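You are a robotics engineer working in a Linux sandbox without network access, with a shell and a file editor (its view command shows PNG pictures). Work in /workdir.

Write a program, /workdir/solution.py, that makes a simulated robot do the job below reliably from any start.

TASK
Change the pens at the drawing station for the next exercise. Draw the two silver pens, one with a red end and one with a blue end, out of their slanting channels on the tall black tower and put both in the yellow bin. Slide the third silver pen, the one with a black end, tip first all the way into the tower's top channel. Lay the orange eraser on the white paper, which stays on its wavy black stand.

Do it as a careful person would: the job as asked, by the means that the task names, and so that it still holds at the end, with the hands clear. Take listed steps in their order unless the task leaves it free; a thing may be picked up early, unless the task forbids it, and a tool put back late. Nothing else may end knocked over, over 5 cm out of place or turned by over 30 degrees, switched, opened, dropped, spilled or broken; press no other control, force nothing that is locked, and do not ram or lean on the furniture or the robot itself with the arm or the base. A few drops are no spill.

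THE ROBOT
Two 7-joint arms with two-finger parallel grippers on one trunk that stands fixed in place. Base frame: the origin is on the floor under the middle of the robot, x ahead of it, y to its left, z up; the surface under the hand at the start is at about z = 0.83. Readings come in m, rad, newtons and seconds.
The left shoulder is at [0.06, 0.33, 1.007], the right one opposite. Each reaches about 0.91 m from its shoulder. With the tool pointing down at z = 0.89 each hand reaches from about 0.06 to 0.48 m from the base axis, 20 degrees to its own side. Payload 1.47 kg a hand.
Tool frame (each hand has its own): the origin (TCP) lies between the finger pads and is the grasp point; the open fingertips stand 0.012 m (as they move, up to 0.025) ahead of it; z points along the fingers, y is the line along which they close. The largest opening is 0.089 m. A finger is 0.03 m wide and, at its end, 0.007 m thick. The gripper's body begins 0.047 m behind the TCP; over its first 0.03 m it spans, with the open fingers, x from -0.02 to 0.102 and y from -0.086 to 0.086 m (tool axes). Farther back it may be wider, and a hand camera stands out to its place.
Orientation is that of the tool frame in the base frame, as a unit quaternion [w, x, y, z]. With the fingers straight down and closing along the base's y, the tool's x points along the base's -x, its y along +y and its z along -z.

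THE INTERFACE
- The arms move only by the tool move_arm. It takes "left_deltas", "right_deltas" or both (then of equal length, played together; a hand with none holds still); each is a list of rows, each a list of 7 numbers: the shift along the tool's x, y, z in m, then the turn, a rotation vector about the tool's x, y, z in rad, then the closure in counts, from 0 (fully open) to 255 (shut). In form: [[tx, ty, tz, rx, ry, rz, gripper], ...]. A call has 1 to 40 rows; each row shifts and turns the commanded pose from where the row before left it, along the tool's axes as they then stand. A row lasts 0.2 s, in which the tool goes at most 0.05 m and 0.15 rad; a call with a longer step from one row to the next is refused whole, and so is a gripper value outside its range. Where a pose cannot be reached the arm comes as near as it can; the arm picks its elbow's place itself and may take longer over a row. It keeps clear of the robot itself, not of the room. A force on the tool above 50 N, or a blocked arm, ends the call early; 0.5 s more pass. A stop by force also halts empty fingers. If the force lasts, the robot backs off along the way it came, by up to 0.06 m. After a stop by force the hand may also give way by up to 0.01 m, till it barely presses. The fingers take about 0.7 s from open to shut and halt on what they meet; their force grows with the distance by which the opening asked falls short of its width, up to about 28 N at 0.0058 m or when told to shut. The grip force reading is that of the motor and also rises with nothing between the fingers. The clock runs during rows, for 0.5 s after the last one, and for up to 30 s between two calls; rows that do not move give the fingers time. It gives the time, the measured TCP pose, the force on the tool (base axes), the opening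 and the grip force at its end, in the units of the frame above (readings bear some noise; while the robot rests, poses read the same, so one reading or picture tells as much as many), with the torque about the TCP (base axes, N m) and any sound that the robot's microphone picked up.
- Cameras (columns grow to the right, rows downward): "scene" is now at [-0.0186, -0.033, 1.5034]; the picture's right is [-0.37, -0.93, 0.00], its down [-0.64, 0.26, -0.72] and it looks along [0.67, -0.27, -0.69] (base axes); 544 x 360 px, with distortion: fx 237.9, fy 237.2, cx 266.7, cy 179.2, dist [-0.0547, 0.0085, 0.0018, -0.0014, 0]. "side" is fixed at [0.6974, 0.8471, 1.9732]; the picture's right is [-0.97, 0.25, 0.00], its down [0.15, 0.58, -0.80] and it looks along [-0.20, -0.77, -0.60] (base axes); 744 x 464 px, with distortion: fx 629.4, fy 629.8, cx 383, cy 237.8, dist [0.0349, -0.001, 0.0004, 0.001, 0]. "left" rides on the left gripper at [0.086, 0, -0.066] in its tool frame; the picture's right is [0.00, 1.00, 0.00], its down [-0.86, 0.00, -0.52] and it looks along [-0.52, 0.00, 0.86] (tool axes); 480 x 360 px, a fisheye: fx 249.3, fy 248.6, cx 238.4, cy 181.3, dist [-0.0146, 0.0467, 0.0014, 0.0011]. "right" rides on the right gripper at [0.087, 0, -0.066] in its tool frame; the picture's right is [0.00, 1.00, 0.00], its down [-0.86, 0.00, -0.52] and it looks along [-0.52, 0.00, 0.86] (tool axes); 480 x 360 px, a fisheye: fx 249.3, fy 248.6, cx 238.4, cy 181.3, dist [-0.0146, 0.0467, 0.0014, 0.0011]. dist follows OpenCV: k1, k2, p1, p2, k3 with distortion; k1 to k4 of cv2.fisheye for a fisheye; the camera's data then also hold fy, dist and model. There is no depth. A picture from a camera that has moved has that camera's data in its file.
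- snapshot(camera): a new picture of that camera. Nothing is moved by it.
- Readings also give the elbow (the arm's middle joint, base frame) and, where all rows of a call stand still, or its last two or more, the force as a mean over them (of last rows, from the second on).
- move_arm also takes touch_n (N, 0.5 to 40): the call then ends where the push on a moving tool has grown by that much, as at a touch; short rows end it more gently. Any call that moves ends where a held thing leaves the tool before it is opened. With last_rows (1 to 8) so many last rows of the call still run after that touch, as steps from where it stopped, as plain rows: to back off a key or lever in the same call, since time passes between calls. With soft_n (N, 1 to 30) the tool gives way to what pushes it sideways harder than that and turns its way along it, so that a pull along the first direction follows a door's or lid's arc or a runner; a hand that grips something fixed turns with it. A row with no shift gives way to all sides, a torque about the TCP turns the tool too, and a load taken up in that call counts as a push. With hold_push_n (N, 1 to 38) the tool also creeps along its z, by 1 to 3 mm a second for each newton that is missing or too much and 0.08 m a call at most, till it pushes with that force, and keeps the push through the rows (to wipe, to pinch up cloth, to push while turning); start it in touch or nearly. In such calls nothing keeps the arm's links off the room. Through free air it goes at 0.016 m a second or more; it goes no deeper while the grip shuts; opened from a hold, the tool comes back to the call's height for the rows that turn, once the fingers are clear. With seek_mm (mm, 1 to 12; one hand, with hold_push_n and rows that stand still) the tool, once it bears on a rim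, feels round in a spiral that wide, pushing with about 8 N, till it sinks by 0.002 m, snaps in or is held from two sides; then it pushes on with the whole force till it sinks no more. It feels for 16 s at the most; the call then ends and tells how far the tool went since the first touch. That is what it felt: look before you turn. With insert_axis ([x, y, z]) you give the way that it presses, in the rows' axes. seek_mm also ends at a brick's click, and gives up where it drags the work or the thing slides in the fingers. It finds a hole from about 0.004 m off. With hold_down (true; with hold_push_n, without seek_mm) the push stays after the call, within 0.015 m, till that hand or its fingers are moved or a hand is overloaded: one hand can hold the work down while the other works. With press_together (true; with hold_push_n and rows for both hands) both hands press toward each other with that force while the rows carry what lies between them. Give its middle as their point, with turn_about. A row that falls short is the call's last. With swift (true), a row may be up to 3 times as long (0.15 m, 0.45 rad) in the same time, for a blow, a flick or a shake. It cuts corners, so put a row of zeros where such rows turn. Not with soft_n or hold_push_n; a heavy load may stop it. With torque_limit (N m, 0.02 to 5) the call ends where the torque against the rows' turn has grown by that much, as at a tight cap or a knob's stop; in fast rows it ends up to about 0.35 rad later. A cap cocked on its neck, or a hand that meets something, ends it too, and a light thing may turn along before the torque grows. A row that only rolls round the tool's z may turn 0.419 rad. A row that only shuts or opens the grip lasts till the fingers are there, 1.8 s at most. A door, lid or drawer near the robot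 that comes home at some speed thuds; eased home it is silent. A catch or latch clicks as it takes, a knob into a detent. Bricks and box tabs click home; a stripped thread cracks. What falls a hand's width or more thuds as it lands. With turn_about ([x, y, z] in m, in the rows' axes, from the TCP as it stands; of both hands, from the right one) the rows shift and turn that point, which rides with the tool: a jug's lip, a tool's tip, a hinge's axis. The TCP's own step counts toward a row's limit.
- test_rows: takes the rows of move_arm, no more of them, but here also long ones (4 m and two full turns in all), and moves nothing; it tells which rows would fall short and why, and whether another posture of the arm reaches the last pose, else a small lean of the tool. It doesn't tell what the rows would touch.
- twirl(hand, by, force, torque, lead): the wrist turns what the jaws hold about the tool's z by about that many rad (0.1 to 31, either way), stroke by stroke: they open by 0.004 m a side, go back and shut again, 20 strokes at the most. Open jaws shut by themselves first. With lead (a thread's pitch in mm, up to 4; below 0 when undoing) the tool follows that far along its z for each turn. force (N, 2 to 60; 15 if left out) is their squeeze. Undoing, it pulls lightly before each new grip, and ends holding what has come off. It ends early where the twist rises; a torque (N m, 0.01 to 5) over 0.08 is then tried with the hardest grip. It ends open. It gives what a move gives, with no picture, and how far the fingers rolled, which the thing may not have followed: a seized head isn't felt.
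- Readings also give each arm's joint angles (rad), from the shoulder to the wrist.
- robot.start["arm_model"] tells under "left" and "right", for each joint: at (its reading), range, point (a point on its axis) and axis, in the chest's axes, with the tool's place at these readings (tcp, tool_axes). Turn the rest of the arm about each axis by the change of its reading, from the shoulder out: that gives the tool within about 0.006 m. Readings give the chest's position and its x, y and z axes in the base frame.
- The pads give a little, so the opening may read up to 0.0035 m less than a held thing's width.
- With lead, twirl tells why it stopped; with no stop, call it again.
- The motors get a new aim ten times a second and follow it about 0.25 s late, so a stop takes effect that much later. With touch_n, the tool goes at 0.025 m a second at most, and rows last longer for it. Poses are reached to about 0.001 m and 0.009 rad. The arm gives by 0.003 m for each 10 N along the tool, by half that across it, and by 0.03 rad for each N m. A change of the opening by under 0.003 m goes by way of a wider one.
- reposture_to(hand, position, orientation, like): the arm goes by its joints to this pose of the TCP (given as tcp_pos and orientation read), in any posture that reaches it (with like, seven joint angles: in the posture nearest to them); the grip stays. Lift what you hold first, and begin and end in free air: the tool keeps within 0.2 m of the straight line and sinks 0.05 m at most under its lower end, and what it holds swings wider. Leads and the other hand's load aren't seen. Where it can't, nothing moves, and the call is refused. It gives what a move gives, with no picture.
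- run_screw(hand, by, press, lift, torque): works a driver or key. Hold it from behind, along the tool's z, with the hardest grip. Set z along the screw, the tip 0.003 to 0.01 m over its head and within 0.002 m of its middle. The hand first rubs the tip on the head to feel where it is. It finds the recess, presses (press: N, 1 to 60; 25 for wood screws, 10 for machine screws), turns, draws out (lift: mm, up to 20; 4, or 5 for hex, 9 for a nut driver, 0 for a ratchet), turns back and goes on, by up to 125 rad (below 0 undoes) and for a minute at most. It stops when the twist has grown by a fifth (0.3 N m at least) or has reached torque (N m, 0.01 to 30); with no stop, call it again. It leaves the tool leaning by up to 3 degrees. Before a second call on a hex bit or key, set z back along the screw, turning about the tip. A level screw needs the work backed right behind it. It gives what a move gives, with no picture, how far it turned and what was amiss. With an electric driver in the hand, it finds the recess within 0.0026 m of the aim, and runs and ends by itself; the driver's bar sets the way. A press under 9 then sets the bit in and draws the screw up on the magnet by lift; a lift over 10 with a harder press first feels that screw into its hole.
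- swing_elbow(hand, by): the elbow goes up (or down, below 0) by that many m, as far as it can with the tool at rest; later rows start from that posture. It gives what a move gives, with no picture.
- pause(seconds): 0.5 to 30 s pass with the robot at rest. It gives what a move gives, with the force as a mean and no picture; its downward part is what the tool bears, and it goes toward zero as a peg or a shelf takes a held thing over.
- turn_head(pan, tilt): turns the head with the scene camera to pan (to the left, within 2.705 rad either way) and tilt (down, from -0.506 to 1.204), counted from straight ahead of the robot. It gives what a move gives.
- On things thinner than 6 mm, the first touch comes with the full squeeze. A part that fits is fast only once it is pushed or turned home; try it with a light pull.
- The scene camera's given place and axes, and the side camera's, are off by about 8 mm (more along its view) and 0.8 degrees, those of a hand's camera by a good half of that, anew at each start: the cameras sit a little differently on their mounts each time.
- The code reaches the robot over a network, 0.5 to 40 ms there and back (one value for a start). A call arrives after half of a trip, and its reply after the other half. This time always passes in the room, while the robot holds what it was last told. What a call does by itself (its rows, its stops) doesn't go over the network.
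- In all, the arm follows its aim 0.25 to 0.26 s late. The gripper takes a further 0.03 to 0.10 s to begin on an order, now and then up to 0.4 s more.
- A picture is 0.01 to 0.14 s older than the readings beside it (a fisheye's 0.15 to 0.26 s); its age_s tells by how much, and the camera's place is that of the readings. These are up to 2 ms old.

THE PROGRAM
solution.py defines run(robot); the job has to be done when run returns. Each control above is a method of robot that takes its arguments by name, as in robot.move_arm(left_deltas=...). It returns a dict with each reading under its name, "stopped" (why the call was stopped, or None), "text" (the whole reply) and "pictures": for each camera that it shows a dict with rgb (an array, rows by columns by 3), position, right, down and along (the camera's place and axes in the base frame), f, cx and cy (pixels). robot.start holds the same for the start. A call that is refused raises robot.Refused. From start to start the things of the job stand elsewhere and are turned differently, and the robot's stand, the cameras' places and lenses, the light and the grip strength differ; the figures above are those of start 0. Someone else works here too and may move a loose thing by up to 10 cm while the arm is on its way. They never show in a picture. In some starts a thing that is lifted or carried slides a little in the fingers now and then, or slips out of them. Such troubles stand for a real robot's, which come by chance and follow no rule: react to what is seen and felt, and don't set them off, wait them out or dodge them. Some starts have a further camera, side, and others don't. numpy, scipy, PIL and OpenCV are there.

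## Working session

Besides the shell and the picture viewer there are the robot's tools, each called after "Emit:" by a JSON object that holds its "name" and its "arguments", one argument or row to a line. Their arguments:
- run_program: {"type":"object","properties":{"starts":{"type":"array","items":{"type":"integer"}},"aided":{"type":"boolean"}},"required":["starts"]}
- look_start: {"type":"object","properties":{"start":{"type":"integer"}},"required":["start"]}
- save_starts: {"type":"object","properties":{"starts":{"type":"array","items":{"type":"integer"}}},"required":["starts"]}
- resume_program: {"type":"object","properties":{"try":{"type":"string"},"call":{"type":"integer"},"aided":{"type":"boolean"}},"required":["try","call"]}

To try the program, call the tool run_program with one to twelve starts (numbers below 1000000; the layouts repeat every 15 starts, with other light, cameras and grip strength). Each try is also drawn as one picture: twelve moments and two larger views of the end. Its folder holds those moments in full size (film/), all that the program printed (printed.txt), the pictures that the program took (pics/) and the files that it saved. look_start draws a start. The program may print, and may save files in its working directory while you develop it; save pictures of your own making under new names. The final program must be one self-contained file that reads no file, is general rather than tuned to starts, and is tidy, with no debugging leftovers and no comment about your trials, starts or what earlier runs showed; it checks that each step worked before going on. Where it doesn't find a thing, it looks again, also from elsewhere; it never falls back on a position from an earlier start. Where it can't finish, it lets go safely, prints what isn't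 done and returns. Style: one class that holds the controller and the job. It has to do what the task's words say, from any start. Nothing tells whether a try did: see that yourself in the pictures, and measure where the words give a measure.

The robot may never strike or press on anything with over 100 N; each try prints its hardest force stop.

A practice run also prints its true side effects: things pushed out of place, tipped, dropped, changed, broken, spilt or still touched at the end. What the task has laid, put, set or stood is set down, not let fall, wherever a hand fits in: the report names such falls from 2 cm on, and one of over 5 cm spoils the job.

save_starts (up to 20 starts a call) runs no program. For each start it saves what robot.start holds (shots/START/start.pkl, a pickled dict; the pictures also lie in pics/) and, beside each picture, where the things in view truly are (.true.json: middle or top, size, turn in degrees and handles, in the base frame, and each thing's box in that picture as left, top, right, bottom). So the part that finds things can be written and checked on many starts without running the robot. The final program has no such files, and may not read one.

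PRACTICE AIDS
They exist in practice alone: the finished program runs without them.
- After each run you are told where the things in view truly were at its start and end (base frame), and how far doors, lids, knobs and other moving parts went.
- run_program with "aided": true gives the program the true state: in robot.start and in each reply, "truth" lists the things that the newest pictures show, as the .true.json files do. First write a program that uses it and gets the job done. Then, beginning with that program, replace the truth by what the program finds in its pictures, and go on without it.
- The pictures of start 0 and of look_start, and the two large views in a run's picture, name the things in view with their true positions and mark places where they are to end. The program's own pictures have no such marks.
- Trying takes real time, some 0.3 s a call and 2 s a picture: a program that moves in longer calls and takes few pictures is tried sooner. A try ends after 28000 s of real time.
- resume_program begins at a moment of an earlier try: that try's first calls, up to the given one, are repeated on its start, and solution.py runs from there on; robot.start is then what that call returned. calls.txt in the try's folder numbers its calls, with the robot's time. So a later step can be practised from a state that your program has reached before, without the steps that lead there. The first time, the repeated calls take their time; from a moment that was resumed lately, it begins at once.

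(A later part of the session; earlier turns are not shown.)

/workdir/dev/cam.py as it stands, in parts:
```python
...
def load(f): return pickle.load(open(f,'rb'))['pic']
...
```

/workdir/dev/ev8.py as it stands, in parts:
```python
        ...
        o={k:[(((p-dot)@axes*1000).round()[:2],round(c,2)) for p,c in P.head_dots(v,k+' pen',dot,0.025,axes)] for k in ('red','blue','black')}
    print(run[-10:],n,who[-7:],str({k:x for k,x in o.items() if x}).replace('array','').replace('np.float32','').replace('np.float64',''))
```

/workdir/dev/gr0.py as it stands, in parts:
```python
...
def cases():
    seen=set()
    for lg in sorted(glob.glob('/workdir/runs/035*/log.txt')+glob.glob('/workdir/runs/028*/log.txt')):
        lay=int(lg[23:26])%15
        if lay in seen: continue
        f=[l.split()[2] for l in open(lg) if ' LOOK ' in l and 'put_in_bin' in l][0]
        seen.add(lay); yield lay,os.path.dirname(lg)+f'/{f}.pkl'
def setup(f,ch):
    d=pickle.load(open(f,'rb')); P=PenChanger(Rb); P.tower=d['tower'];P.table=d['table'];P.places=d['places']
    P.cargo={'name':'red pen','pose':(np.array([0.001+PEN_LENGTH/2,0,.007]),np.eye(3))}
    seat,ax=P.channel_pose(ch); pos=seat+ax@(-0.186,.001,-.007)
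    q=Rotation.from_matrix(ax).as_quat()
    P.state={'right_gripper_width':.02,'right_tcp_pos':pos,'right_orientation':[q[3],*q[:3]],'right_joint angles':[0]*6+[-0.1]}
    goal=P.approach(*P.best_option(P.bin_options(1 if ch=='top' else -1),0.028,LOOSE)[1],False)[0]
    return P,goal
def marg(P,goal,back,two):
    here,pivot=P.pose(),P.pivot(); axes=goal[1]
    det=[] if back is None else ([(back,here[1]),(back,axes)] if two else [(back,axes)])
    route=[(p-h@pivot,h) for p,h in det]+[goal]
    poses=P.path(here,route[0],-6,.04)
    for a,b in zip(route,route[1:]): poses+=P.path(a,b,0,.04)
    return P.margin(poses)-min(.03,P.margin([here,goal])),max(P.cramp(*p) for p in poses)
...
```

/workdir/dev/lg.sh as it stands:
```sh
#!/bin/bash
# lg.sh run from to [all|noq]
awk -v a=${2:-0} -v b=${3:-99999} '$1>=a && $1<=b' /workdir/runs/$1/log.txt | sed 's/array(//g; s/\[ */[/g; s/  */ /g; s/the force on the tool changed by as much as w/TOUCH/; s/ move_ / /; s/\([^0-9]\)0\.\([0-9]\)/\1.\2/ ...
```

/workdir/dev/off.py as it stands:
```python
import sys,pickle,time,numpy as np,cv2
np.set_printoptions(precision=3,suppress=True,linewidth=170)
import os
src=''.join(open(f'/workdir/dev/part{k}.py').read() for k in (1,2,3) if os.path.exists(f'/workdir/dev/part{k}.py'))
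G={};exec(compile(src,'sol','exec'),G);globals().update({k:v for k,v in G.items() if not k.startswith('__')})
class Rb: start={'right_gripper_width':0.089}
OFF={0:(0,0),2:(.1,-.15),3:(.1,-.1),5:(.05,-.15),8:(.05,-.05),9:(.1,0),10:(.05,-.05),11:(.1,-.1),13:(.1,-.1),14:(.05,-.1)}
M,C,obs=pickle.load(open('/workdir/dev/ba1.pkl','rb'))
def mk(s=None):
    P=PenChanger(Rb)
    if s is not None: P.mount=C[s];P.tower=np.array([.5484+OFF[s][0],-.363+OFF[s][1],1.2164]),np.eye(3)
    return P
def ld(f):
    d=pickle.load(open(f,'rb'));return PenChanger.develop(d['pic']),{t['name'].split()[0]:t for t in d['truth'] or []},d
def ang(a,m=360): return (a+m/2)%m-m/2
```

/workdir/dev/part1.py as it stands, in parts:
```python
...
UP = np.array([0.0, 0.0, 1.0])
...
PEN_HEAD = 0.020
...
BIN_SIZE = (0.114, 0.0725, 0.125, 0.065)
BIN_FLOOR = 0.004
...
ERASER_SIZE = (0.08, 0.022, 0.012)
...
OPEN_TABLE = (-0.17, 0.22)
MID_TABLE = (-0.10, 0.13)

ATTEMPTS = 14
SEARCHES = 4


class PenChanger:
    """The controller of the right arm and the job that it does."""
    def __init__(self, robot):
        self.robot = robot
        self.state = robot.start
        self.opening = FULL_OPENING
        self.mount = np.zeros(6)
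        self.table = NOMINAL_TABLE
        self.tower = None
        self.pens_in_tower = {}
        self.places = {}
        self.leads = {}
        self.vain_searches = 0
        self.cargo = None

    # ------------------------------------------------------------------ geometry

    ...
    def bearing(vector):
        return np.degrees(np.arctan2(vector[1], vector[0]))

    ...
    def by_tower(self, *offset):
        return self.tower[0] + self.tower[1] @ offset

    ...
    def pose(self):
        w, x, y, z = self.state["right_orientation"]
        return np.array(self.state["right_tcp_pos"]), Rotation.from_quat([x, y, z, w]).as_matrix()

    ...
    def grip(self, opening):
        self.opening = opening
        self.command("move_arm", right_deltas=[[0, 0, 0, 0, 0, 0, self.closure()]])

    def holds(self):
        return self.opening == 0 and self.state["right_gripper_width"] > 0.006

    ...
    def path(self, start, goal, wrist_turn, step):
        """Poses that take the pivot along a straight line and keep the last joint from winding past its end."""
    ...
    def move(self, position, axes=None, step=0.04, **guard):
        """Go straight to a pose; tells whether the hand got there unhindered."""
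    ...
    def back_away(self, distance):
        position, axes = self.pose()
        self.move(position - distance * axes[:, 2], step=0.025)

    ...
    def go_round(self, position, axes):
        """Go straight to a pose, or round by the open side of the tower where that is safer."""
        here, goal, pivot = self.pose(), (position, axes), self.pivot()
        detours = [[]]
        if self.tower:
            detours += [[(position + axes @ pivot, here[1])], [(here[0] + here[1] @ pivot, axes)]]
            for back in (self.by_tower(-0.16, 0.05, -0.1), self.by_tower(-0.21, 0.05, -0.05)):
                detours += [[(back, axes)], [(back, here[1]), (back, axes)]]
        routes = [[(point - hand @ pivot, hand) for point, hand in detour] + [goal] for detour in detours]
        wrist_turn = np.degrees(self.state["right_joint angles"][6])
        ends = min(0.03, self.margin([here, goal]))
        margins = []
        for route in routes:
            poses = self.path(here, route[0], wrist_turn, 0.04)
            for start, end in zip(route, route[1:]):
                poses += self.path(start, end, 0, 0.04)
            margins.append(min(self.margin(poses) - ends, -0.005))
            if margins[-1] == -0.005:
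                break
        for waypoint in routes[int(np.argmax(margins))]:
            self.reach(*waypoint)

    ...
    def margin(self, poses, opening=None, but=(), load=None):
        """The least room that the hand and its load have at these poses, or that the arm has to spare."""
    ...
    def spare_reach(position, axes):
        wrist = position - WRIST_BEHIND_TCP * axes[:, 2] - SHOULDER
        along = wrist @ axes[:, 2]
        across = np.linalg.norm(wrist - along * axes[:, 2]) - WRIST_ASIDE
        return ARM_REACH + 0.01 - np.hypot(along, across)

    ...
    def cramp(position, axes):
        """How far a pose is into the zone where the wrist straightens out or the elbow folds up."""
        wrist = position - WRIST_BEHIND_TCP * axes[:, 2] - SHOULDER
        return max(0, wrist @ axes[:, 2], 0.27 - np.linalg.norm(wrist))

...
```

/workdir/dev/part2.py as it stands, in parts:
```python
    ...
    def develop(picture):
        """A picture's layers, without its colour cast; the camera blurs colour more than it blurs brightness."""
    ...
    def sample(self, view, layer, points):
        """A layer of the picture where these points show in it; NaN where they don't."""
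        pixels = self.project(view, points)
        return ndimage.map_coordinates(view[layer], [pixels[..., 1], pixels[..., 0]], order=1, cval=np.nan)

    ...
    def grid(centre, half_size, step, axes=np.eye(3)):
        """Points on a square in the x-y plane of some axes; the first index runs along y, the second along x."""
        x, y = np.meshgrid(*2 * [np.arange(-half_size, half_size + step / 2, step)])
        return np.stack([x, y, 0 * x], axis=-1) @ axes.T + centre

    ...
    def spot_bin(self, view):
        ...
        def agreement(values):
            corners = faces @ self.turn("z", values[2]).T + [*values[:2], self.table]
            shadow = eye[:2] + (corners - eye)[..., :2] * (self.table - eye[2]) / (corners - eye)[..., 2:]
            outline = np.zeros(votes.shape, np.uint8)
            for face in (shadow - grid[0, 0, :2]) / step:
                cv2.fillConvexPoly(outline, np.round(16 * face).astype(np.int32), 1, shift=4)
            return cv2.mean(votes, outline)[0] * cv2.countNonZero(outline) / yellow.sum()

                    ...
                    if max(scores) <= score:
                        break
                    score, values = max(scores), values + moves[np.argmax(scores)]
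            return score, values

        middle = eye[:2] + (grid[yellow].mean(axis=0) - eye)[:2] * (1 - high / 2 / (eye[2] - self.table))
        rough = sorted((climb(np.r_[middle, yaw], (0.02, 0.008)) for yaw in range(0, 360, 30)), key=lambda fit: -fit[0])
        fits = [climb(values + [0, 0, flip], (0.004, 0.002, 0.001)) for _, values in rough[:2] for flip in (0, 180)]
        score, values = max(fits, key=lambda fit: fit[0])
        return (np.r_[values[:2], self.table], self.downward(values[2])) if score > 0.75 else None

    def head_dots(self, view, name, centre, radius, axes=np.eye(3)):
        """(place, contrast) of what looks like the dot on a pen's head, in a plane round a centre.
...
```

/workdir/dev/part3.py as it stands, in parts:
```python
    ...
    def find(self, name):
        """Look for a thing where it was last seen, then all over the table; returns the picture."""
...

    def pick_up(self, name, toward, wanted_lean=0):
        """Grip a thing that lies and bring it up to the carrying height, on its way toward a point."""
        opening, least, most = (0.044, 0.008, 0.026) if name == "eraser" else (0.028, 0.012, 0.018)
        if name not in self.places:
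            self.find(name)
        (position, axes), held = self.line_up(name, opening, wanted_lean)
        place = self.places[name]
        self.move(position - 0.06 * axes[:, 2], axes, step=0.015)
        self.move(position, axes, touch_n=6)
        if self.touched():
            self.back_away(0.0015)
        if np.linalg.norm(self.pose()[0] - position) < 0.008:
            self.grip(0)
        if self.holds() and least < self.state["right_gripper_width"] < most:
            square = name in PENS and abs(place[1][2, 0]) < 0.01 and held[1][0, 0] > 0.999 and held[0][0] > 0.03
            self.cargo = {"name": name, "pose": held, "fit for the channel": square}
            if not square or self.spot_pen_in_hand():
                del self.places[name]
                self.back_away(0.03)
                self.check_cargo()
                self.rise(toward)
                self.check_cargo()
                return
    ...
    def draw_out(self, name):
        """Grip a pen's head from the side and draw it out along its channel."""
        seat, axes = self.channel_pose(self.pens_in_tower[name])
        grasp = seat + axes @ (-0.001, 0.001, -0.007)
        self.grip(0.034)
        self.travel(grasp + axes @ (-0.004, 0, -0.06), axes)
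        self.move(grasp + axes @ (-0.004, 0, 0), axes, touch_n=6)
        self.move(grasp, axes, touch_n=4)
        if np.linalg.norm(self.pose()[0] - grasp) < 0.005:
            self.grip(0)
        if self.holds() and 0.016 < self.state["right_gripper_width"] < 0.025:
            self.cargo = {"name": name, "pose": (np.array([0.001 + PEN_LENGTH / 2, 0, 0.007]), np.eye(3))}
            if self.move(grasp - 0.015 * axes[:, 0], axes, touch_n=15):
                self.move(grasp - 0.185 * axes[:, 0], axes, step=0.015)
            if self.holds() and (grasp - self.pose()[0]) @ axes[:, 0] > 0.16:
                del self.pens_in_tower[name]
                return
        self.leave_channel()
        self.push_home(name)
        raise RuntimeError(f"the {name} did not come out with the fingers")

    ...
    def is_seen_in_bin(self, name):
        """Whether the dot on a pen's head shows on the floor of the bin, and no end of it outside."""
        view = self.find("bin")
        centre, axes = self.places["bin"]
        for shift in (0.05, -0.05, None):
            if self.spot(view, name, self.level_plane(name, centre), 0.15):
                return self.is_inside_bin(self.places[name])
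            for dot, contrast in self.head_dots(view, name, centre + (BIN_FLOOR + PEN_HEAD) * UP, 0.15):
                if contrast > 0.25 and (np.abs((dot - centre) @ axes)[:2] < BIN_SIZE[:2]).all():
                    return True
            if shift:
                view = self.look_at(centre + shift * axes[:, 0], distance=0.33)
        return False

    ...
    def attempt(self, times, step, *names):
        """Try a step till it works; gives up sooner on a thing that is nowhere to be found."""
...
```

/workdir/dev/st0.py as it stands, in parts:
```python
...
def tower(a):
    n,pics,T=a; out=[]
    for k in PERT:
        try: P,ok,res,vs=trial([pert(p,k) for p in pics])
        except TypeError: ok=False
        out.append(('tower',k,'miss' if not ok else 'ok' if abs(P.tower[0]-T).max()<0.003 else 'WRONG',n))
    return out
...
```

```bash
cd /workdir/dev; cat > gr1.py <<'E'
from gr0 import *
def marg2(P,goal,det):
    here,pivot=P.pose(),P.pivot(); axes=goal[1]
    route=[(P.by_tower(*p)-(h:=(here[1],axes)[k])@pivot,h) for p,k in det]+[goal]
    poses=P.path(here,route[0],-6,.04)
    for a,b in zip(route,route[1:]): poses+=P.path(a,b,0,.04)
    return P.margin(poses)-min(.03,P.margin([here,goal])),max(P.cramp(*p) for p in poses)
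I=[(x,y,z) for x in(-.12,-.14,-.16) for y in (.1,.14) for z in (-.13,-.16,-.18)]
F=[(-.19,-.03,-.14),(-.2,-.06,-.14)]
def one(c):
    lay,f=c; out=[]
    if lay not in (0,1,4,5,6,7,9,12): return []
    for ch in('top','middle'):
        P,goal=setup(f,ch)
        out.append((lay,ch,marg(P,goal,None,0),[[marg2(P,goal,[(b,0),(b,1)]+e) for e in [[]]+[[(x,1)] for x in F]] for b in I],(goal[0]+goal[1]@P.pivot()-P.tower[0])))
    return out
if __name__=='__main__':
    with mp.Pool(2) as p: R=sum(p.map(one,sorted(cases())),[])
    need=[r for r in R if r[2][0]<-.005]
    print([(r[0],r[1][0],r[4].round(2).tolist()) for r in need])
    for i,b in enumerate(I):
        print(b,' '.join(''.join('+' if m>=-.005 and c<.02 else 'c' if m>=-.005 else '.' for m,c in r[3][i]) for r in need))
E
time python3 gr1.py
```

```text
[(0, 't', [-0.27, -0.14, -0.15]), (0, 'm', [-0.26, -0.1, -0.14]), (1, 't', [-0.22, -0.09, -0.15]), (1, 'm', [-0.24, -0.06, -0.14]), (4, 't', [-0.19, -0.06, -0.14]), (4, 'm', [-0.2, -0.02, -0.14]), (5, 't', [-0.12, -0.12, -0.15]), (5, 'm', [-0.12, -0.08, -0.14]), (6, 't', [-0.21, -0.07, -0.14]), (6, 'm', [-0.22, -0.04, -0.14]), (7, 't', [-0.23, -0.12, -0.14]), (7, 'm', [-0.24, -0.09, -0.14]), (9, 't', [-0.13, -0.01, -0.15]), (12, 't', [-0.11, -0.01, -0.15])]
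(-0.12, 0.1, -0.13) +++ ... +++ +++ +++ ... .++ ... ... ... ... ... +++ +++
(-0.12, 0.1, -0.16) +++ ... +++ +++ +++ ... .++ ... ... ... ... ... +++ +++
(-0.12, 0.1, -0.18) +++ ... +++ +++ +++ ... .++ ... ... ... ... ... +++ +++
(-0.12, 0.14, -0.13) +++ +.. +++ ... +++ ... .++ ... ... ... ... ... ... +++
(-0.12, 0.14, -0.16) +++ +.. +++ +++ +++ +++ .++ .++ ... ... ... ... +++ +++
(-0.12, 0.14, -0.18) +++ +.. +++ +++ +++ +++ .++ .++ ... ... ... ... +++ +++
(-0.14, 0.1, -0.13) +++ +.. +++ +++ +++ ... .++ ... ... ... ... ... +++ +++
(-0.14, 0.1, -0.16) +++ c.. +++ +++ +++ ... .++ ... +++ ... +++ ... +++ +++
(-0.14, 0.1, -0.18) +++ c.. +++ +++ +++ ... .++ ... +++ ... +++ ... +++ +++
(-0.14, 0.14, -0.13) +++ +++ +++ +++ +++ +++ .++ .++ ... ... ... ... +++ +++
(-0.14, 0.14, -0.16) +++ +++ +++ +++ +++ +++ .++ .++ ... ... ... ... +++ +++
(-0.14, 0.14, -0.18) +++ ccc +++ +++ +++ +++ .++ .++ +++ ... +++ ... +++ +++
(-0.16, 0.1, -0.13) +++ +++ +++ +++ +++ +++ .++ ... +++ ... +++ ... +++ +++
(-0.16, 0.1, -0.16) +++ ccc +++ +++ +++ +++ .++ ... +++ ... +++ ... +++ +++
(-0.16, 0.1, -0.18) +++ ccc +++ +++ +++ ... .++ ... +++ ... +++ ... +++ +++
(-0.16, 0.14, -0.13) +++ +++ +++ +++ +++ +++ .++ .++ ... ... ... ... +++ +++
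(-0.16, 0.14, -0.16) +++ +++ +++ +++ +++ +++ .++ .++ +++ ... +++ ... +++ +++
(-0.16, 0.14, -0.18) +++ ccc +++ +++ +++ +++ .++ .++ +++ ... +++ ... +++ +++
real	0m14.583s
user	0m23.278s
sys	0m0.250s
```

```bash
cd /workdir/dev; cat > gr2.py <<'E'
from gr0 import *
for lay,f in sorted(cases()):
    if lay not in (5,6,7): continue
    P,goal=setup(f,'middle'); here,pivot=P.pose(),P.pivot(); axes=goal[1]
    print(lay,P.tower[0],goal[0],goal[1][:,2],'paper',P.places['paper'][0]-P.tower[0],'ends',P.margin([here]),P.margin([goal]))
    for b in [(-.15,.14,-.16),(-.21,.05,-.05),(-.16,.05,-.1)]:
        route=[(P.by_tower(*b)-h@pivot,h) for h in (here[1],axes)]+[goal]
        legs=[P.path(here,route[0],-6,.04)]+[P.path(a,c,0,.04) for a,c in zip(route,route[1:])]
        print('  ',b,[(round(P.margin(l),3),round(min(P.spare_reach(*p) for p in l),3),int(np.argmin([P.margin([p]) for p in l])),len(l)) for l in legs])
E
python3 gr2.py | sed 's/np.float64//g'
```

```text
5 [ 0.599 -0.513  1.217] [ 0.56  -0.601  1.08 ] [ 0.008  0.242 -0.97 ] paper [ 0.073  0.349 -0.246] ends 0.019139690130455942 0.01236736011939097
   (-0.15, 0.14, -0.16) [((0.019), (0.303), 0, 6), ((0.025), (0.038), 27, 36), ((-0.008), (0.031), 3, 7)]
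   (-0.21, 0.05, -0.05) [((0.019), (0.303), 0, 5), ((-0.002), (0.021), 22, 36), ((0.012), (0.031), 5, 6)]
   (-0.16, 0.05, -0.1) [((0.019), (0.303), 0, 4), ((-0.042), (0.011), 24, 36), ((0.006), (0.031), 1, 5)]
6 [ 0.648 -0.463  1.217] [ 0.514 -0.488  1.08 ] [-0.037  0.239 -0.97 ] paper [ 0.072  0.349 -0.246] ends 0.019139690130455866 0.07260718774528457
   (-0.15, 0.14, -0.16) [((0.019), (0.25), 0, 6), ((-0.005), (-0.005), 15, 34), ((0.043), (0.1), 3, 6)]
   (-0.21, 0.05, -0.05) [((0.019), (0.25), 0, 5), ((-0.007), (-0.007), 17, 34), ((0.062), (0.062), 0, 5)]
   (-0.16, 0.05, -0.1) [((0.019), (0.25), 0, 4), ((-0.03), (-0.02), 24, 34), ((0.019), (0.059), 0, 4)]
7 [ 0.647 -0.463  1.217] [ 0.488 -0.536  1.08 ] [-0.042  0.238 -0.97 ] paper [ 0.073  0.348 -0.246] ends 0.019139690130455873 0.10072652903711377
   (-0.15, 0.14, -0.16) [((0.019), (0.249), 0, 6), ((-0.004), (-0.004), 15, 34), ((0.043), (0.1), 2, 8)]
   (-0.21, 0.05, -0.05) [((0.019), (0.249), 0, 5), ((-0.005), (-0.005), 17, 34), ((0.063), (0.063), 0, 6)]
   (-0.16, 0.05, -0.1) [((0.019), (0.249), 0, 4), ((-0.028), (-0.018), 24, 34), ((0.021), (0.06), 0, 6)]
```

```bash
cd /workdir/dev; sed -i 's/^I=.*/I=[(x,y,z) for x in(-.15,-.17,-.19) for y in (.09,.12,.15) for z in (-.15,-.17,-.19)]/; s/^F=.*/F=[(-.19,-.03,-.14)]/' gr1.py; python3 gr1.py | tail -n +2
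```

```text
(-0.15, 0.09, -0.15) ++ cc ++ ++ ++ .. .+ .. ++ .. ++ .. ++ ++
(-0.15, 0.09, -0.17) ++ cc ++ ++ ++ .. .+ .. ++ .. ++ .. ++ ++
(-0.15, 0.09, -0.19) ++ cc ++ ++ ++ .. .+ .. ++ .. ++ .. ++ ++
(-0.15, 0.12, -0.15) ++ ++ ++ ++ ++ ++ .+ .+ ++ .. ++ .. ++ ++
(-0.15, 0.12, -0.17) ++ cc ++ ++ ++ ++ .+ .. ++ .. ++ .. ++ ++
(-0.15, 0.12, -0.19) ++ cc ++ ++ ++ ++ .+ .. ++ .. ++ .. ++ ++
(-0.15, 0.15, -0.15) ++ ++ ++ ++ ++ ++ .+ .+ .. .. .. .. ++ ++
(-0.15, 0.15, -0.17) ++ ++ ++ ++ ++ ++ .+ .+ ++ .. ++ .. ++ ++
(-0.15, 0.15, -0.19) ++ cc ++ ++ ++ ++ .+ .+ ++ .. ++ .. ++ ++
(-0.17, 0.09, -0.15) ++ cc ++ ++ ++ ++ ++ .. ++ .. ++ .. ++ ++
(-0.17, 0.09, -0.17) ++ cc ++ ++ ++ .. ++ .. ++ .. ++ .. ++ ++
(-0.17, 0.09, -0.19) ++ cc ++ ++ ++ .. ++ .. ++ .. ++ .. ++ ++
(-0.17, 0.12, -0.15) ++ cc ++ ++ ++ ++ .+ .+ ++ .. ++ .. ++ ++
(-0.17, 0.12, -0.17) ++ cc ++ ++ ++ ++ .+ .+ ++ ++ ++ ++ ++ ++
(-0.17, 0.12, -0.19) ++ cc ++ ++ ++ ++ .+ .. ++ .. ++ ++ ++ ++
(-0.17, 0.15, -0.15) ++ ++ ++ ++ ++ ++ .+ .+ ++ .. ++ .. ++ ++
(-0.17, 0.15, -0.17) ++ cc ++ ++ ++ ++ .+ .+ ++ ++ ++ ++ ++ ++
(-0.17, 0.15, -0.19) ++ cc ++ ++ ++ ++ .+ .+ ++ ++ ++ ++ ++ ++
(-0.19, 0.09, -0.15) ++ cc ++ ++ ++ ++ ++ .. ++ ++ ++ ++ ++ ++
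(-0.19, 0.09, -0.17) ++ cc ++ ++ ++ .. ++ .. ++ .. ++ .. ++ ++
(-0.19, 0.09, -0.19) ++ cc ++ ++ ++ .. ++ .. ++ .. ++ .. ++ ++
(-0.19, 0.12, -0.15) ++ cc ++ ++ ++ ++ ++ ++ ++ ++ ++ ++ ++ ++
(-0.19, 0.12, -0.17) ++ cc ++ ++ ++ ++ ++ ++ ++ ++ ++ ++ ++ ++
(-0.19, 0.12, -0.19) ++ cc ++ ++ ++ ++ ++ .. ++ ++ ++ ++ ++ ++
(-0.19, 0.15, -0.15) ++ ++ ++ ++ ++ ++ ++ .+ ++ ++ ++ ++ ++ ++
(-0.19, 0.15, -0.17) ++ cc ++ ++ ++ ++ ++ .+ ++ ++ ++ ++ ++ ++
(-0.19, 0.15, -0.19) ++ cc ++ ++ ++ ++ ++ .+ ++ ++ ++ ++ ++ ++
```

```bash
cd /workdir/dev; cp part1.py bak/part1_b2.py; cp part2.py bak/part2_b2.py; cp part3.py bak/part3_b2.py; time python3 bn1.py | cut -c1-150
```

```text
035_start158/v012.pkl 19 29 0.903 0.073 [ 0.226 -0.048  0.61   0.687]
035_start158/v016.pkl 16 30 0.901 0.052 [ 0.209 -0.047  0.597  0.665]
035_start159/v008.pkl 2 4 0.971 0.049 [0.069 0.171 0.528 0.272]
027_start109/v011.pkl 4 2 0.969 0.043 [0.051 0.146 0.227 0.497]
035_start150/v008.pkl 1 3 0.978 0.039 [0.095 0.156 0.556 0.276]
035_start158/v013.pkl 29 3 0.961 0.037 [0.078 0.119 0.29  0.436]
031_start143/v011.pkl 0 8 0.907 0.035 [0.021 0.157 0.209 0.482]
028_start119/v008.pkl 3 1 0.978 0.033 [0.076 0.15  0.525 0.269]
028_start125/v008.pkl 0 9 0.981 0.033 [0.011 0.151 0.543 0.32 ]
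035_start158/v017.pkl 30 3 0.96 0.031 [0.081 0.111 0.287 0.406]
027_start106/v008.pkl 1 3 0.974 0.03 [0.12  0.146 0.416 0.213]
028_start119/v011.pkl 3 1 0.984 0.029 [0.067 0.127 0.297 0.456]
035_start152/v008.pkl 1 4 0.972 0.028 [0.069 0.131 0.499 0.269]
035_start156/v008.pkl 1 3 0.982 0.028 [0.074 0.133 0.494 0.264]
035_start158/v008.pkl 1 2 0.976 0.01 [0.069 0.113 0.395 0.268]
035_start158/v011.pkl 1 19 0.892 -0.011 [0.005 0.116 0.27  0.537]
035_start158/v012.pkl 19 29 0.903 0.073 [ 0.226 -0.048  0.61   0.687]
035_start158/v013.pkl 29 3 0.961 0.037 [0.078 0.119 0.29  0.436]
035_start158/v014.pkl 3 3 0.953 0.018 [0.11  0.165 0.602 0.629]
035_start158/v015.pkl 3 16 0.889 0.004 [0.003 0.123 0.278 0.547]
035_start158/v016.pkl 16 30 0.901 0.052 [ 0.209 -0.047  0.597  0.665]
035_start158/v017.pkl 30 3 0.96 0.031 [0.081 0.111 0.287 0.406]
035_start158/v018.pkl 3 5 0.939 -0.001 [0.088 0.144 0.575 0.618]
035_start158/v027.pkl 2 4 0.998 0.008 [0.096 0.103 0.247 0.426]
[-0.     0.017  0.023  0.031] [[-0.004 -0.048  0.194  0.169]
 [ 0.012  0.096  0.22   0.208]
 [ 0.062  0.123  0.391  0.391]]
real	1m5.479s
user	1m29.851s
sys	0m1.704s
```

```bash
cd /workdir/dev; python3 - <<'E'
def sub(f,a,b):
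    s=open(f).read(); assert s.count(a)==1,(f,a,s.count(a)); open(f,'w').write(s.replace(a,b))
sub('part1.py','''MID_TABLE = (-0.10, 0.13)
''','''MID_TABLE = (-0.10, 0.13)

# Places in the air, in the tower's axes, by which the hand gets round the tower.
TURNING_PLACES = [(-0.14, 0.14, -0.15), (-0.18, 0.13, -0.16)]
BEFORE_TOWER = (-0.19, -0.03, -0.14)
BYPASSES = [(-0.16, 0.05, -0.1), (-0.21, 0.05, -0.05)]
''')
sub('part1.py','''        """Go straight to a pose, or round by the open side of the tower where that is safer."""
        here, goal, pivot = self.pose(), (position, axes), self.pivot()
        detours = [[]]
        if self.tower:
            detours += [[(position + axes @ pivot, here[1])], [(here[0] + here[1] @ pivot, axes)]]
            for back in (self.by_tower(-0.16, 0.05, -0.1), self.by_tower(-0.21, 0.05, -0.05)):
                detours += [[(back, axes)], [(back, here[1]), (back, axes)]]
''','''        """Go straight to a pose, or round by the open side of the tower where that is safer.

        On such a detour a load is turned low over the middle of the table, if there is room.
        """
        here, goal, pivot = self.pose(), (position, axes), self.pivot()
        detours = [[]]
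        if self.tower:
            for place in TURNING_PLACES if self.cargo else ():
                turning = [(self.by_tower(*place), hand) for hand in (here[1], axes)]
                detours += [turning, turning + [(self.by_tower(*BEFORE_TOWER), axes)]]
            detours += [[(position + axes @ pivot, here[1])], [(here[0] + here[1] @ pivot, axes)]]
            for back in (self.by_tower(*place) for place in BYPASSES):
                detours += [[(back, axes)], [(back, here[1]), (back, axes)]]
''')
sub('part2.py','''        score, values = max(fits, key=lambda fit: fit[0])
        return (np.r_''','''        if "bin" in self.places:
            centre, axes = self.places["bin"]
            unmoved = np.r_[centre[:2], self.bearing(axes[:, 0])]
            fits.append((agreement(unmoved) + 0.01, unmoved))
        score, values = max(fits, key=lambda fit: fit[0])
        return (np.r_''')
sub('part3.py','''0.016 < self.state["right_gripper_width"] < 0.025:''','''0.016 < self.state["right_gripper_width"] < 0.030:''')
sub('part3.py','''                if contrast > 0.25 and (np.abs((dot - centre) @ axes)[:2] < BIN_SIZE[:2]).all():
                    return True
''','''                yellow = self.sample(view, "yellow", self.grid(dot, 0.006, 0.003)).mean()
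                if contrast > 0.25 + 2 * yellow and (np.abs((dot - centre) @ axes)[:2] < BIN_SIZE[:2]).all():
                    return True
''')
E
./lg.sh 035_start157 40 130 noq | cut -c1-150 | head -60
```

```text
44.0 travel>go_round>reach [.485 -.413 1.114] F [-.1, -.3, -.9] w .0336 
45.5 travel>go_round>reach [.639 -.396 1.223] F [.0, -.5, .4] w .0336 
46.3 go_round>reach>raise_elbow swing [.639 -.397 1.223] F [.0, .3, -.8] w .0336 
49.2 clear_pen>draw_out [.644 -.456 1.216] F [-.4, .1, -.7] w .0336 
49.9 clear_pen>draw_out [.645 -.455 1.218] F [.0, .3, -.7] w .0336 
50.8 clear_pen>draw_out>grip [.645 -.455 1.218] F [.6, .2, 1.0] w .02 
51.9 clear_pen>draw_out [.632 -.455 1.224] F [.1, -.1, -2.1] w .02 
54.8 clear_pen>draw_out [.475 -.457 1.281] F [.1, -.1, -1.9] w .02 
54.8 PLAN 15 4.76 [.492 -.566 .862] z [.044 -.238 -.97 ] yaw -170 room .0039
57.0 travel>go_round>reach [.346 -.568 1.122] F [-.8, -.7, -1.4] w .0 stopped in row 7 (right hand): the held thing 
57.0 FAIL clear_pen the red pen slipped out of the fingers
61.0 travel>go_round>reach [.362 -.545 1.142] F [.2, -.1, -.2] w .0 
62.0 LOOK v008 find 
62.0 SPOT bin ([.422, -.563, .83 ]), 10) ([.424, -.564, .892], 100.0, 0)
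62.0 SPOT red pen ([.428, -.534, .839]), 26) ([.43, -.535, .843], 25.0, 89)
62.0 RET is_seen_in_bin True 
62.0 RET clear_pen None 
64.1 travel>go_round>reach [.365 -.546 1.139] F [.5, .0, .0] w .0 
65.1 LOOK v009 find 
65.1 SPOT bin ([.422, -.564, .83 ]), 10) ([.424, -.564, .892], 100.0, 0)
67.3 clear_pen>draw_out>grip [.364 -.546 1.139] F [.3, .3, -.2] w .0341 
71.2 travel>go_round>reach [.365 -.546 1.139] F [-1.6, .7, -1.3] w .0341 
74.1 travel>go_round>reach [.64 -.397 1.154] F [-.3, .1, .0] w .0341 
74.9 go_round>reach>raise_elbow swing [.64 -.397 1.154] F [-.8, .4, .0] w .0341 
78.5 clear_pen>draw_out [.642 -.456 1.154] F [-.7, 1.3, .4] w .0341 
79.2 clear_pen>draw_out [.646 -.456 1.153] F [.3, -.6, -.4] w .0341 
80.1 clear_pen>draw_out>grip [.646 -.456 1.152] F [.7, .2, .7] w .0197 
81.2 clear_pen>draw_out [.632 -.456 1.157] F [.8, -3.1, -.3] w .0197 
83.1 clear_pen>draw_out [.555 -.454 1.181] F [-.5, -.4, .3] w .0001 stopped in row 7 (right hand): the held thing 
84.2 draw_out>leave_channel>grip [.557 -.453 1.179] F [.3, -.2, -.5] w .0401 
85.5 draw_out>leave_channel>back_away [.557 -.392 1.181] F [-1.0, .6, 1.0] w .0401 
86.6 draw_out>push_home>grip [.557 -.392 1.181] F [-.2, .0, .8] w .0082 
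87.3 travel>go_round>reach [.522 -.405 1.171] F [.2, -.6, -.7] w .0082 
89.8 clear_pen>draw_out>push_home [.52 -.458 1.172] F [.9, -.2, -.2] w .0082 
95.3 clear_pen>draw_out>push_home [.635 -.456 1.155] F [-2.1, .2, .1] w .0082 stopped in row 4 (right hand): the force on t 
96.2 clear_pen>draw_out>push_home [.625 -.457 1.159] F [-.3, .9, -.8] w .0082 
97.3 draw_out>push_home>back_away [.624 -.387 1.157] F [-.8, -.3, .4] w .0082 
97.3 RET push_home True 
97.3 FAIL clear_pen the blue pen did not come out with the fingers
101.3 travel>go_round>reach [.364 -.544 1.139] F [.1, -.1, .4] w .0082 
102.3 LOOK v010 find 
102.3 SPOT bin ([.422, -.565, .83 ]), 10) ([.424, -.564, .892], 100.0, 0)
104.5 clear_pen>draw_out>grip [.363 -.544 1.14 ] F [-.7, -.8, .5] w .0338 
108.6 travel>go_round>reach [.364 -.545 1.138] F [-.4, -.2, -.7] w .0338 
110.7 travel>go_round>reach [.643 -.399 1.153] F [.3, -.5, -.1] w .0338 
111.7 go_round>reach>raise_elbow swing [.643 -.398 1.154] F [.4, -.2, .9] w .0338 
114.6 clear_pen>draw_out [.641 -.457 1.157] F [-.3, .7, -.1] w .0338 
115.4 clear_pen>draw_out [.647 -.455 1.151] F [-.3, 1.3, -.5] w .0338 
116.3 clear_pen>draw_out>grip [.647 -.455 1.152] F [.3, -.4, .6] w .0274 
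117.2 draw_out>leave_channel>grip [.647 -.455 1.152] F [-.8, .9, .0] w .0401 
118.3 draw_out>leave_channel>back_away [.646 -.395 1.152] F [.1, .4, .4] w .0401 
119.2 draw_out>push_home>grip [.646 -.395 1.151] F [.6, -.1, 1.1] w .0086 
120.5 travel>go_round>reach [.524 -.406 1.169] F [.0, -.1, .0] w .0086 
123.0 clear_pen>draw_out>push_home [.519 -.457 1.173] F [.5, .2, -.1] w .0086 
128.6 clear_pen>draw_out>push_home [.636 -.456 1.156] F [-1.6, .4, -.1] w .0086 stopped in row 4 (right hand): the force on t 
129.5 clear_pen>draw_out>push_home [.623 -.456 1.158] F [-.5, .2, -.3] w .0086 
```

```bash
cd /workdir/dev; cat > ib1.py <<'E'
from off import *
import glob,multiprocessing as mp
def one(f):
    d=pickle.load(open(f,'rb')); P=PenChanger(Rb); P.mount=d['mount'];P.tower=d['tower'];P.table=d['table'];P.places=d['places']
    if d['cargo'] or 'bin' not in P.places or not d['truth']: return []
    v=P.develop(d['pic']); c,a=P.places['bin']; out=[]
    T={t['name'].split()[0]:t for t in d['truth']}
    for name in ('red pen','blue pen'):
        t=T.get(name.split()[0]); inside=bool(t) and t['centre'][2]<.9 and t['centre'][2]>.8 and (np.abs((np.array(t['centre'])-c)@a)[:2]<BIN_SIZE[:2]).all()
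        best=(-1,0,0)
        for dot,con in P.head_dots(v,name,c+(BIN_FLOOR+PEN_HEAD)*UP,.15):
            if (np.abs((dot-c)@a)[:2]<BIN_SIZE[:2]).all():
                y=P.sample(v,'yellow',P.grid(dot,.006,.003)).mean(); best=max(best,(con-2*y,con,y))
        out.append((f[14:],name,inside,best))
    return out
J=[]
for lg in sorted(glob.glob('/workdir/runs/028*/log.txt')+glob.glob('/workdir/runs/03[15]*/log.txt')):
    L=open(lg).read().split('\n')
    for i,l in enumerate(L):
        w=l.split()
        if len(w)>3 and w[1]=='LOOK' and (w[3]=='is_seen_in_bin' or (w[3]=='find' and 'SPOT bin' in L[i+1] and ('SPOT red' in L[i+2] or 'SPOT blue' in L[i+2]))): J.append(os.path.dirname(lg)+f'/{w[2]}.pkl')
if __name__=='__main__':
    with mp.Pool(2) as p: R=sum(p.map(one,J),[])
    pos=[r for r in R if r[2]]; neg=[r for r in R if not r[2]]
    print(len(pos),len(neg),'pos pass old',sum(r[3][1]>.25 for r in pos),'new',sum(r[3][0]>.25 for r in pos),'neg old',sum(r[3][1]>.25 for r in neg),'new',sum(r[3][0]>.25 for r in neg))
    for r in sorted(pos,key=lambda r:r[3][0])[:8]+sorted(neg,key=lambda r:-r[3][1])[:4]: print(*r[:3],np.round(r[3],2))
E
time python3 ib1.py
```

```text
97 43 pos pass old 93 new 93 neg old 1 new 0
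028_start105/v016.pkl red pen True [-1  0  0]
035_start160/v012.pkl blue pen True [-1  0  0]
028_start120/v013.pkl red pen True [-0.03  0.21  0.12]
035_start157/v019.pkl red pen True [-0.02  0.22  0.12]
035_start149/v018.pkl blue pen True [0.36 0.38 0.01]
035_start149/v018.pkl red pen True [0.38 0.39 0.  ]
035_start149/v015.pkl red pen True [0.41 0.41 0.  ]
035_start153/v012.pkl blue pen True [ 0.45  0.44 -0.01]
035_start155/v055.pkl blue pen False [0.13 0.33 0.1 ]
028_start105/v013.pkl blue pen False [-1  0  0]
028_start111/v009.pkl blue pen False [-1  0  0]
028_start116/v009.pkl blue pen False [-1  0  0]
real	0m17.009s
user	0m23.973s
sys	0m3.474s
```

```bash
cd /workdir/dev; cat res.py; grep -n "RET load_pen" ../runs/035_start152/log.txt; t=$(grep "RET load_pen" ../runs/035_start152/log.txt | cut -d' ' -f1); ./lg.sh 035_start152 $t 9999 noq | grep -v "reach \[" | cut -c1-150 | tail -48
```

```text
# res.py RUN VIEW bodyfile : solution.py that resumes with the state of that view
import sys,pickle,base64,os
run,v,body=sys.argv[1],int(sys.argv[2]),sys.argv[3]
d=pickle.load(open(f'/workdir/runs/{run}/v{v:03d}.pkl','rb'))
st={k:d[k] for k in ('mount','tower','table','places','cargo','pens_in_tower','leads','opening') if k in d}
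src=''.join(open(f'/workdir/dev/{f}').read() for f in ('part1.py','part2.py','part3.py','dbg.py'))
src+=f"\nimport base64\ndef run(robot):\n    P=_Dbg(robot); P.__dict__.update(_pk.loads(base64.b64decode({base64.b64encode(pickle.dumps(st))!r})))\n"
src+=''.join('    '+l for l in open(body))
open('/workdir/solution.py','w').write(src)
calls=[l.split()[0] for l in open(f'/workdir/runs/{run}/calls.txt') if 'snapshot' in l]
print('call',calls[v-1], len(calls))
127:176.4 RET load_pen None 
193.9 lay_eraser>pick_up [.545 -.167 .86 ] F [-.6, .1, .0] w .044 
195.1 lay_eraser>pick_up>grip [.545 -.167 .86 ] F [.1, .3, .2] w .0221 
196.0 lay_eraser>pick_up>back_away [.533 -.179 .885] F [.0, .0, -.2] w .0221 
198.2 lay_eraser>pick_up>rise [.537 -.178 1.042] F [-1.1, -.3, .4] w .0001 stopped in row 7 (right hand): the held thing 
198.2 FAIL lay_eraser the eraser slipped out of the fingers
199.3 look_at>travel>rise [.536 -.178 1.079] F [.2, .7, .2] w .0001 
202.0 LOOK v019 find 
202.0 SPOT paper ([.72 , -.165, .97 ]), 5) ([.713, -.16, .969], None, None)
204.6 LOOK v020 is_seen_on_paper 
207.7 LOOK v021 is_seen_on_paper 
207.7 RET is_seen_on_paper False 
207.7 PLAN 10 1.25 [.686 -.174 .994] z [.168 .042 -.985] yaw 14 room .0746
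210.9 LOOK v022 find 
210.9 SPOT eraser ([.473, -.183, .836]), 180) ([.464, -.184, .841], 180.0, 90)
213.2 LOOK v023 confirm 
213.2 SPOT eraser ([.473, -.183, .836]), 180) ([.464, -.184, .841], 180.0, 90)
215.6 LOOK v024 confirm 
215.6 SPOT eraser ([.473, -.183, .836]), 180) ([.464, -.184, .841], 180.0, 90)
215.6 SPOT3 eraser ([.473, -.183, .836]), 180, 0) ([.464, -.184, .841], 180.0, 90)
215.6 PLAN 88 .11 [.469 -.183 .858] z [.174 0. -.985] yaw 0 room .0103
217.2 pick_up>line_up>grip [.476 -.258 1.14 ] F [.7, -.1, -.1] w .044 
220.1 lay_eraser>pick_up>line_up [.45 -.183 .967] F [.1, -.2, -.5] w .044 
221.1 LOOK v025 line_up 
221.1 SPOT red pen False ([.493, -.458, .843], -60.0, 89)
221.1 SPOT blue pen False ([.515, -.495, .843], -58.0, 89)
221.1 SPOT eraser ([.471, -.183, .836]), 180) ([.464, -.184, .841], 180.0, 90)
221.1 PLAN 90 .11 [.467 -.183 .858] z [.174 0. -.985] yaw 0 room .0103
223.5 lay_eraser>pick_up [.456 -.183 .917] F [.1, -.2, .1] w .044 
226.4 lay_eraser>pick_up [.468 -.185 .859] F [.4, .2, .6] w .044 
227.5 lay_eraser>pick_up>grip [.468 -.185 .859] F [.1, -1.0, -.3] w .0117 
228.4 lay_eraser>pick_up>back_away [.462 -.183 .887] F [.1, -.3, -.1] w .0117 
229.7 lay_eraser>pick_up>rise [.491 -.183 .888] F [-.8, .2, -.8] w .0117 
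231.6 lay_eraser>pick_up>rise [.491 -.184 1.079] F [.0, -.3, .0] w .0117 
231.6 PLAN 21 .83 [.683 -.176 .996] z [.125 .121 -.985] yaw 44 room .0706
235.2 go_round>reach>raise_elbow swing [.683 -.174 1.106] F [.3, .2, -.4] w .0117 
236.7 lay_eraser>set_down [.684 -.177 1.106] F [-.7, .0, .0] w .0117 
237.4 lay_eraser>set_down [.683 -.177 1.107] F [.0, .1, -1.0] w .0117 
241.8 lay_eraser>set_down [.682 -.177 1.009] F [.6, .8, -1.4] w .0117 
245.4 lay_eraser>set_down [.683 -.177 .997] F [-.1, .2, .2] w .0117 stopped in row 15 (right hand): the force on 
246.2 lay_eraser>set_down [.683 -.178 1.001] F [-.3, -.8, .1] w .0117 
247.1 lay_eraser>set_down>grip [.683 -.178 1. ] F [.1, .1, .2] w .0238 
248.4 lay_eraser>set_down [.683 -.178 1.03 ] F [.2, .6, -.1] w .0238 
249.7 lay_eraser>set_down [.683 -.178 1.105] F [.0, .1, -.8] w .0238 
249.7 RET set_down True 
253.1 LOOK v026 find 
253.1 SPOT paper ([.719, -.165, .97 ]), 5) ([.712, -.16, .969], None, None)
253.1 RET is_seen_on_paper True 
253.1 RET lay_eraser None 
```

```bash
cd /workdir/dev; python3 - <<'E'
def sub(f,a,b):
    s=open(f).read(); assert s.count(a)==1,(f,a,s.count(a)); open(f,'w').write(s.replace(a,b))
sub('part1.py','''        self.vain_searches = 0
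        self.cargo = None
''','''        self.vain_searches = 0
        self.topplings = 0
        self.cargo = None
''')
sub('part3.py','''    def pick_up(self, name, toward, wanted_lean=0):
''','''    def topple(self, name, opening):
        """Let go of a thing that stands on its narrow side and tip it over with a finger."""
        self.topplings += 1
        self.grip(opening)
        position, axes = self.pose()
        position = position + 0.016 * UP
        self.move(position)
        ends = [position + side * (opening / 2 + 0.012) * axes[:, 1] for side in (1, -1)]
        self.move(max(ends, key=lambda end: self.margin([(end, axes)], but=[name])), step=0.008)
        self.back_away(0.05)
        self.find(name)

    def pick_up(self, name, toward, wanted_lean=0):
''')
sub('part3.py','''        if self.holds() and least < self.state["right_gripper_width"] < most:
''','''        width = self.state["right_gripper_width"]
        if name == "eraser" and self.holds() and width < ERASER_SIZE[1] - 0.006 and self.topplings < 3:
            self.topple(name, opening)
            raise RuntimeError("the eraser stood on its narrow side")
        if self.holds() and least < width < most:
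''')
E
cat > b2.py <<'E'
P.attempt(6, P.lay_eraser, 'eraser')
E
python3 res.py 035_start152 25 b2.py
```

```text
call 143 26
```

Emit:
{"name": "resume_program", "arguments": {
  "try": "035_start152",
  "call": 143,
  "aided": true
}}

```text
start 152: the program ran to its end; ended at 286 s after 36 calls; force stops 1, the hardest at 71 N; side effects: none; picture: runs/036_start152/film.png
truly, at the start (base frame, m): red plotting pen middle [0.725, -0.515, 1.187], turned -29.0 degrees; parts bin middle [0.495, -0.486, 0.892], turned -57.0 degrees; blue plotting pen middle [0.727, -0.512, 1.129], turned 35.0 degrees; black plotting pen middle [0.45, -0.262, 0.839], turned 90.0 degrees; top pen channel top [0.791, -0.513, 1.162], turned 0.0 degrees; eraser middle [0.558, -0.156, 0.836], turned -134.0 degrees; white paper middle [0.713, -0.16, 0.969]; aluminium cube middle [0.489, 0.239, 0.85], turned 89.0 degrees; aluminium cube middle [0.489, 0.197, 0.85], turned 91.0 degrees; aluminium cube middle [0.531, 0.239, 0.85], turned 89.0 degrees; aluminium cube middle [0.489, 0.155, 0.85], turned 90.0 degrees
truly, at the end (base frame, m): red plotting pen middle [0.494, -0.459, 0.843], turned -60.0 degrees; parts bin middle [0.495, -0.486, 0.892], turned -57.0 degrees; blue plotting pen middle [0.515, -0.496, 0.843], turned -60.0 degrees; black plotting pen middle [0.728, -0.515, 1.186], turned 105.0 degrees; top pen channel top [0.791, -0.513, 1.162], turned 0.0 degrees; eraser middle [0.676, -0.167, 0.969], turned 164.0 degrees; white paper middle [0.713, -0.159, 0.969]; reference pin middle [0.764, -0.315, 1.459], slid to 0.0 (shut 0.0, open 0.035); aluminium cube middle [0.489, 0.239, 0.85], turned 89.0 degrees; aluminium cube middle [0.489, 0.197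, 0.85], turned 91.0 degrees; aluminium cube middle [0.531, 0.239, 0.85], turned 89.0 degrees; aluminium cube middle [0.489, 0.155, 0.85], turned 90.0 degrees
truly, parts that move: reference pin slides from 0 (shut) to 35 (open) mm: 0 at the start, 0 to 0 on the way, 0 at the end
```

```bash
cd /workdir/dev; ./lg.sh 036_start152 0 9999 noq | grep -v "reach \[" | cut -c1-170 | head -50
```

```text
221.3 look_at>travel>rise [.445 -.181 1.08 ] F [-.6, .4, .3] w .0438 
224.2 LOOK v001 find 
224.2 SPOT paper ([.719, -.165, .97 ]), 4) ([.713, -.16, .969], None, None)
224.2 PLAN 10 1.25 [.685 -.174 .994] z [.168 .042 -.985] yaw 14 room .0751
224.2 PLAN 87 .11 [.469 -.183 .858] z [.174 0. -.985] yaw 0 room .0103
225.9 pick_up>line_up>grip [.565 -.185 1.245] F [.2, .3, .6] w .0438 
229.4 lay_eraser>pick_up>line_up [.45 -.184 .967] F [.1, -.2, -.5] w .0438 
230.4 LOOK v002 line_up 
230.4 SPOT red pen False ([.494, -.459, .843], -60.0, 89)
230.4 SPOT blue pen False ([.515, -.496, .843], -60.0, 89)
230.4 SPOT eraser ([.55 , -.159, .836]), 48) ([.544, -.168, .836], -131.0, 0)
230.4 PLAN 46 3.66 [.547 -.162 .858] z [.115 .13 -.985] yaw -132 room .0103
232.3 pick_up>line_up>grip [.45 -.184 .967] F [-.6, .3, -.4] w .0438 
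233.8 line_up>travel>rise [.45 -.182 1.079] F [.4, .5, .8] w .0438 
239.8 lay_eraser>pick_up>line_up [.534 -.178 .967] F [-.2, -.1, .3] w .0438 
240.8 LOOK v003 line_up 
240.8 SPOT red pen False ([.494, -.459, .843], -60.0, 89)
240.8 SPOT blue pen False ([.515, -.496, .843], -60.0, 89)
240.8 SPOT eraser ([.55 , -.159, .836]), 49) ([.544, -.168, .836], -131.0, 0)
240.8 PLAN 46 3.33 [.547 -.162 .858] z [.114 .131 -.985] yaw -131 room .0103
243.2 lay_eraser>pick_up [.54 -.169 .917] F [.3, .4, -.4] w .0438 
246.1 lay_eraser>pick_up [.548 -.161 .856] F [.7, -.8, .7] w .0437 
247.2 lay_eraser>pick_up>grip [.547 -.16 .858] F [-.3, .5, 4.9] w .0219 
248.2 lay_eraser>pick_up>back_away [.544 -.166 .884] F [.7, -.5, .1] w .0219 
250.5 lay_eraser>pick_up>rise [.544 -.167 1.083] F [1.0, .3, .7] w .0219 
250.5 PLAN 23 .17 [.682 -.173 .996] z [.167 -.048 -.985] yaw 164 room .0712
263.2 go_round>reach>raise_elbow swing [.68 -.174 1.104] F [.5, -.4, .0] w .0219 
263.9 lay_eraser>set_down [.682 -.172 1.108] F [.5, -.2, .6] w .0219 
264.7 lay_eraser>set_down [.682 -.173 1.107] F [.1, .0, -.6] w .0219 
269.1 lay_eraser>set_down [.683 -.171 1.007] F [-.3, 1.0, -.4] w .0219 
272.8 lay_eraser>set_down [.682 -.17 .994] F [.0, .5, .3] w .0219 stopped in row 16 (right hand): the force on 
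273.5 lay_eraser>set_down [.683 -.171 .997] F [1.2, .0, .4] w .0219 
274.4 lay_eraser>set_down>grip [.683 -.171 .997] F [-.1, -.1, -.2] w .034 
275.5 lay_eraser>set_down [.681 -.171 1.027] F [.4, .2, -.4] w .034 
277.0 lay_eraser>set_down [.68 -.169 1.108] F [-.3, -.8, .0] w .034 
277.0 RET set_down True 
285.9 LOOK v004 find 
285.9 SPOT paper ([.72 , -.164, .97 ]), 5) ([.713, -.159, .969], None, None)
285.9 RET is_seen_on_paper True 
285.9 RET lay_eraser None 
```

```bash
cd /workdir/runs; ls 036_start152 | head -20; grep -il "force" 035_start152/*.txt 036_start152/*.txt; head -3 036_start152/calls.txt | cut -c1-200; grep -n -i "stop" 036_start152/calls.txt | cut -c1-220 | head -20; echo; sed -n 118,146p 036_start152/calls.txt | cut -c1-140 > /tmp/a; sed -n 118,146p 035_start152/calls.txt | cut -c1-140 > /tmp/b; diff /tmp/a /tmp/b | head -20
```

```text
calls.txt
film
film.png
log.txt
pics
printed.txt
solution.py
v001.pkl
v002.pkl
v003.pkl
v004.pkl
035_start152/log.txt
036_start152/log.txt
1 5.2 s move_arm
2 7.9 s move_arm
3 9.0 s swing_elbow

1,29c1,29
< 118 196.2 s move_arm
< 119 197.4 s move_arm
< 120 198.6 s move_arm
< 121 200.3 s move_arm
< 122 201.3 s pause
< 123 201.3 s snapshot
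< 124 202.7 s move_arm
< 125 203.7 s pause
< 126 203.8 s snapshot
< 127 205.0 s move_arm
< 128 206.0 s pause
< 129 206.0 s snapshot
< 130 207.5 s move_arm
< 131 208.5 s pause
< 132 208.5 s snapshot
< 133 209.7 s move_arm
< 134 210.7 s pause
< 135 210.7 s snapshot
< 136 212.1 s move_arm
```

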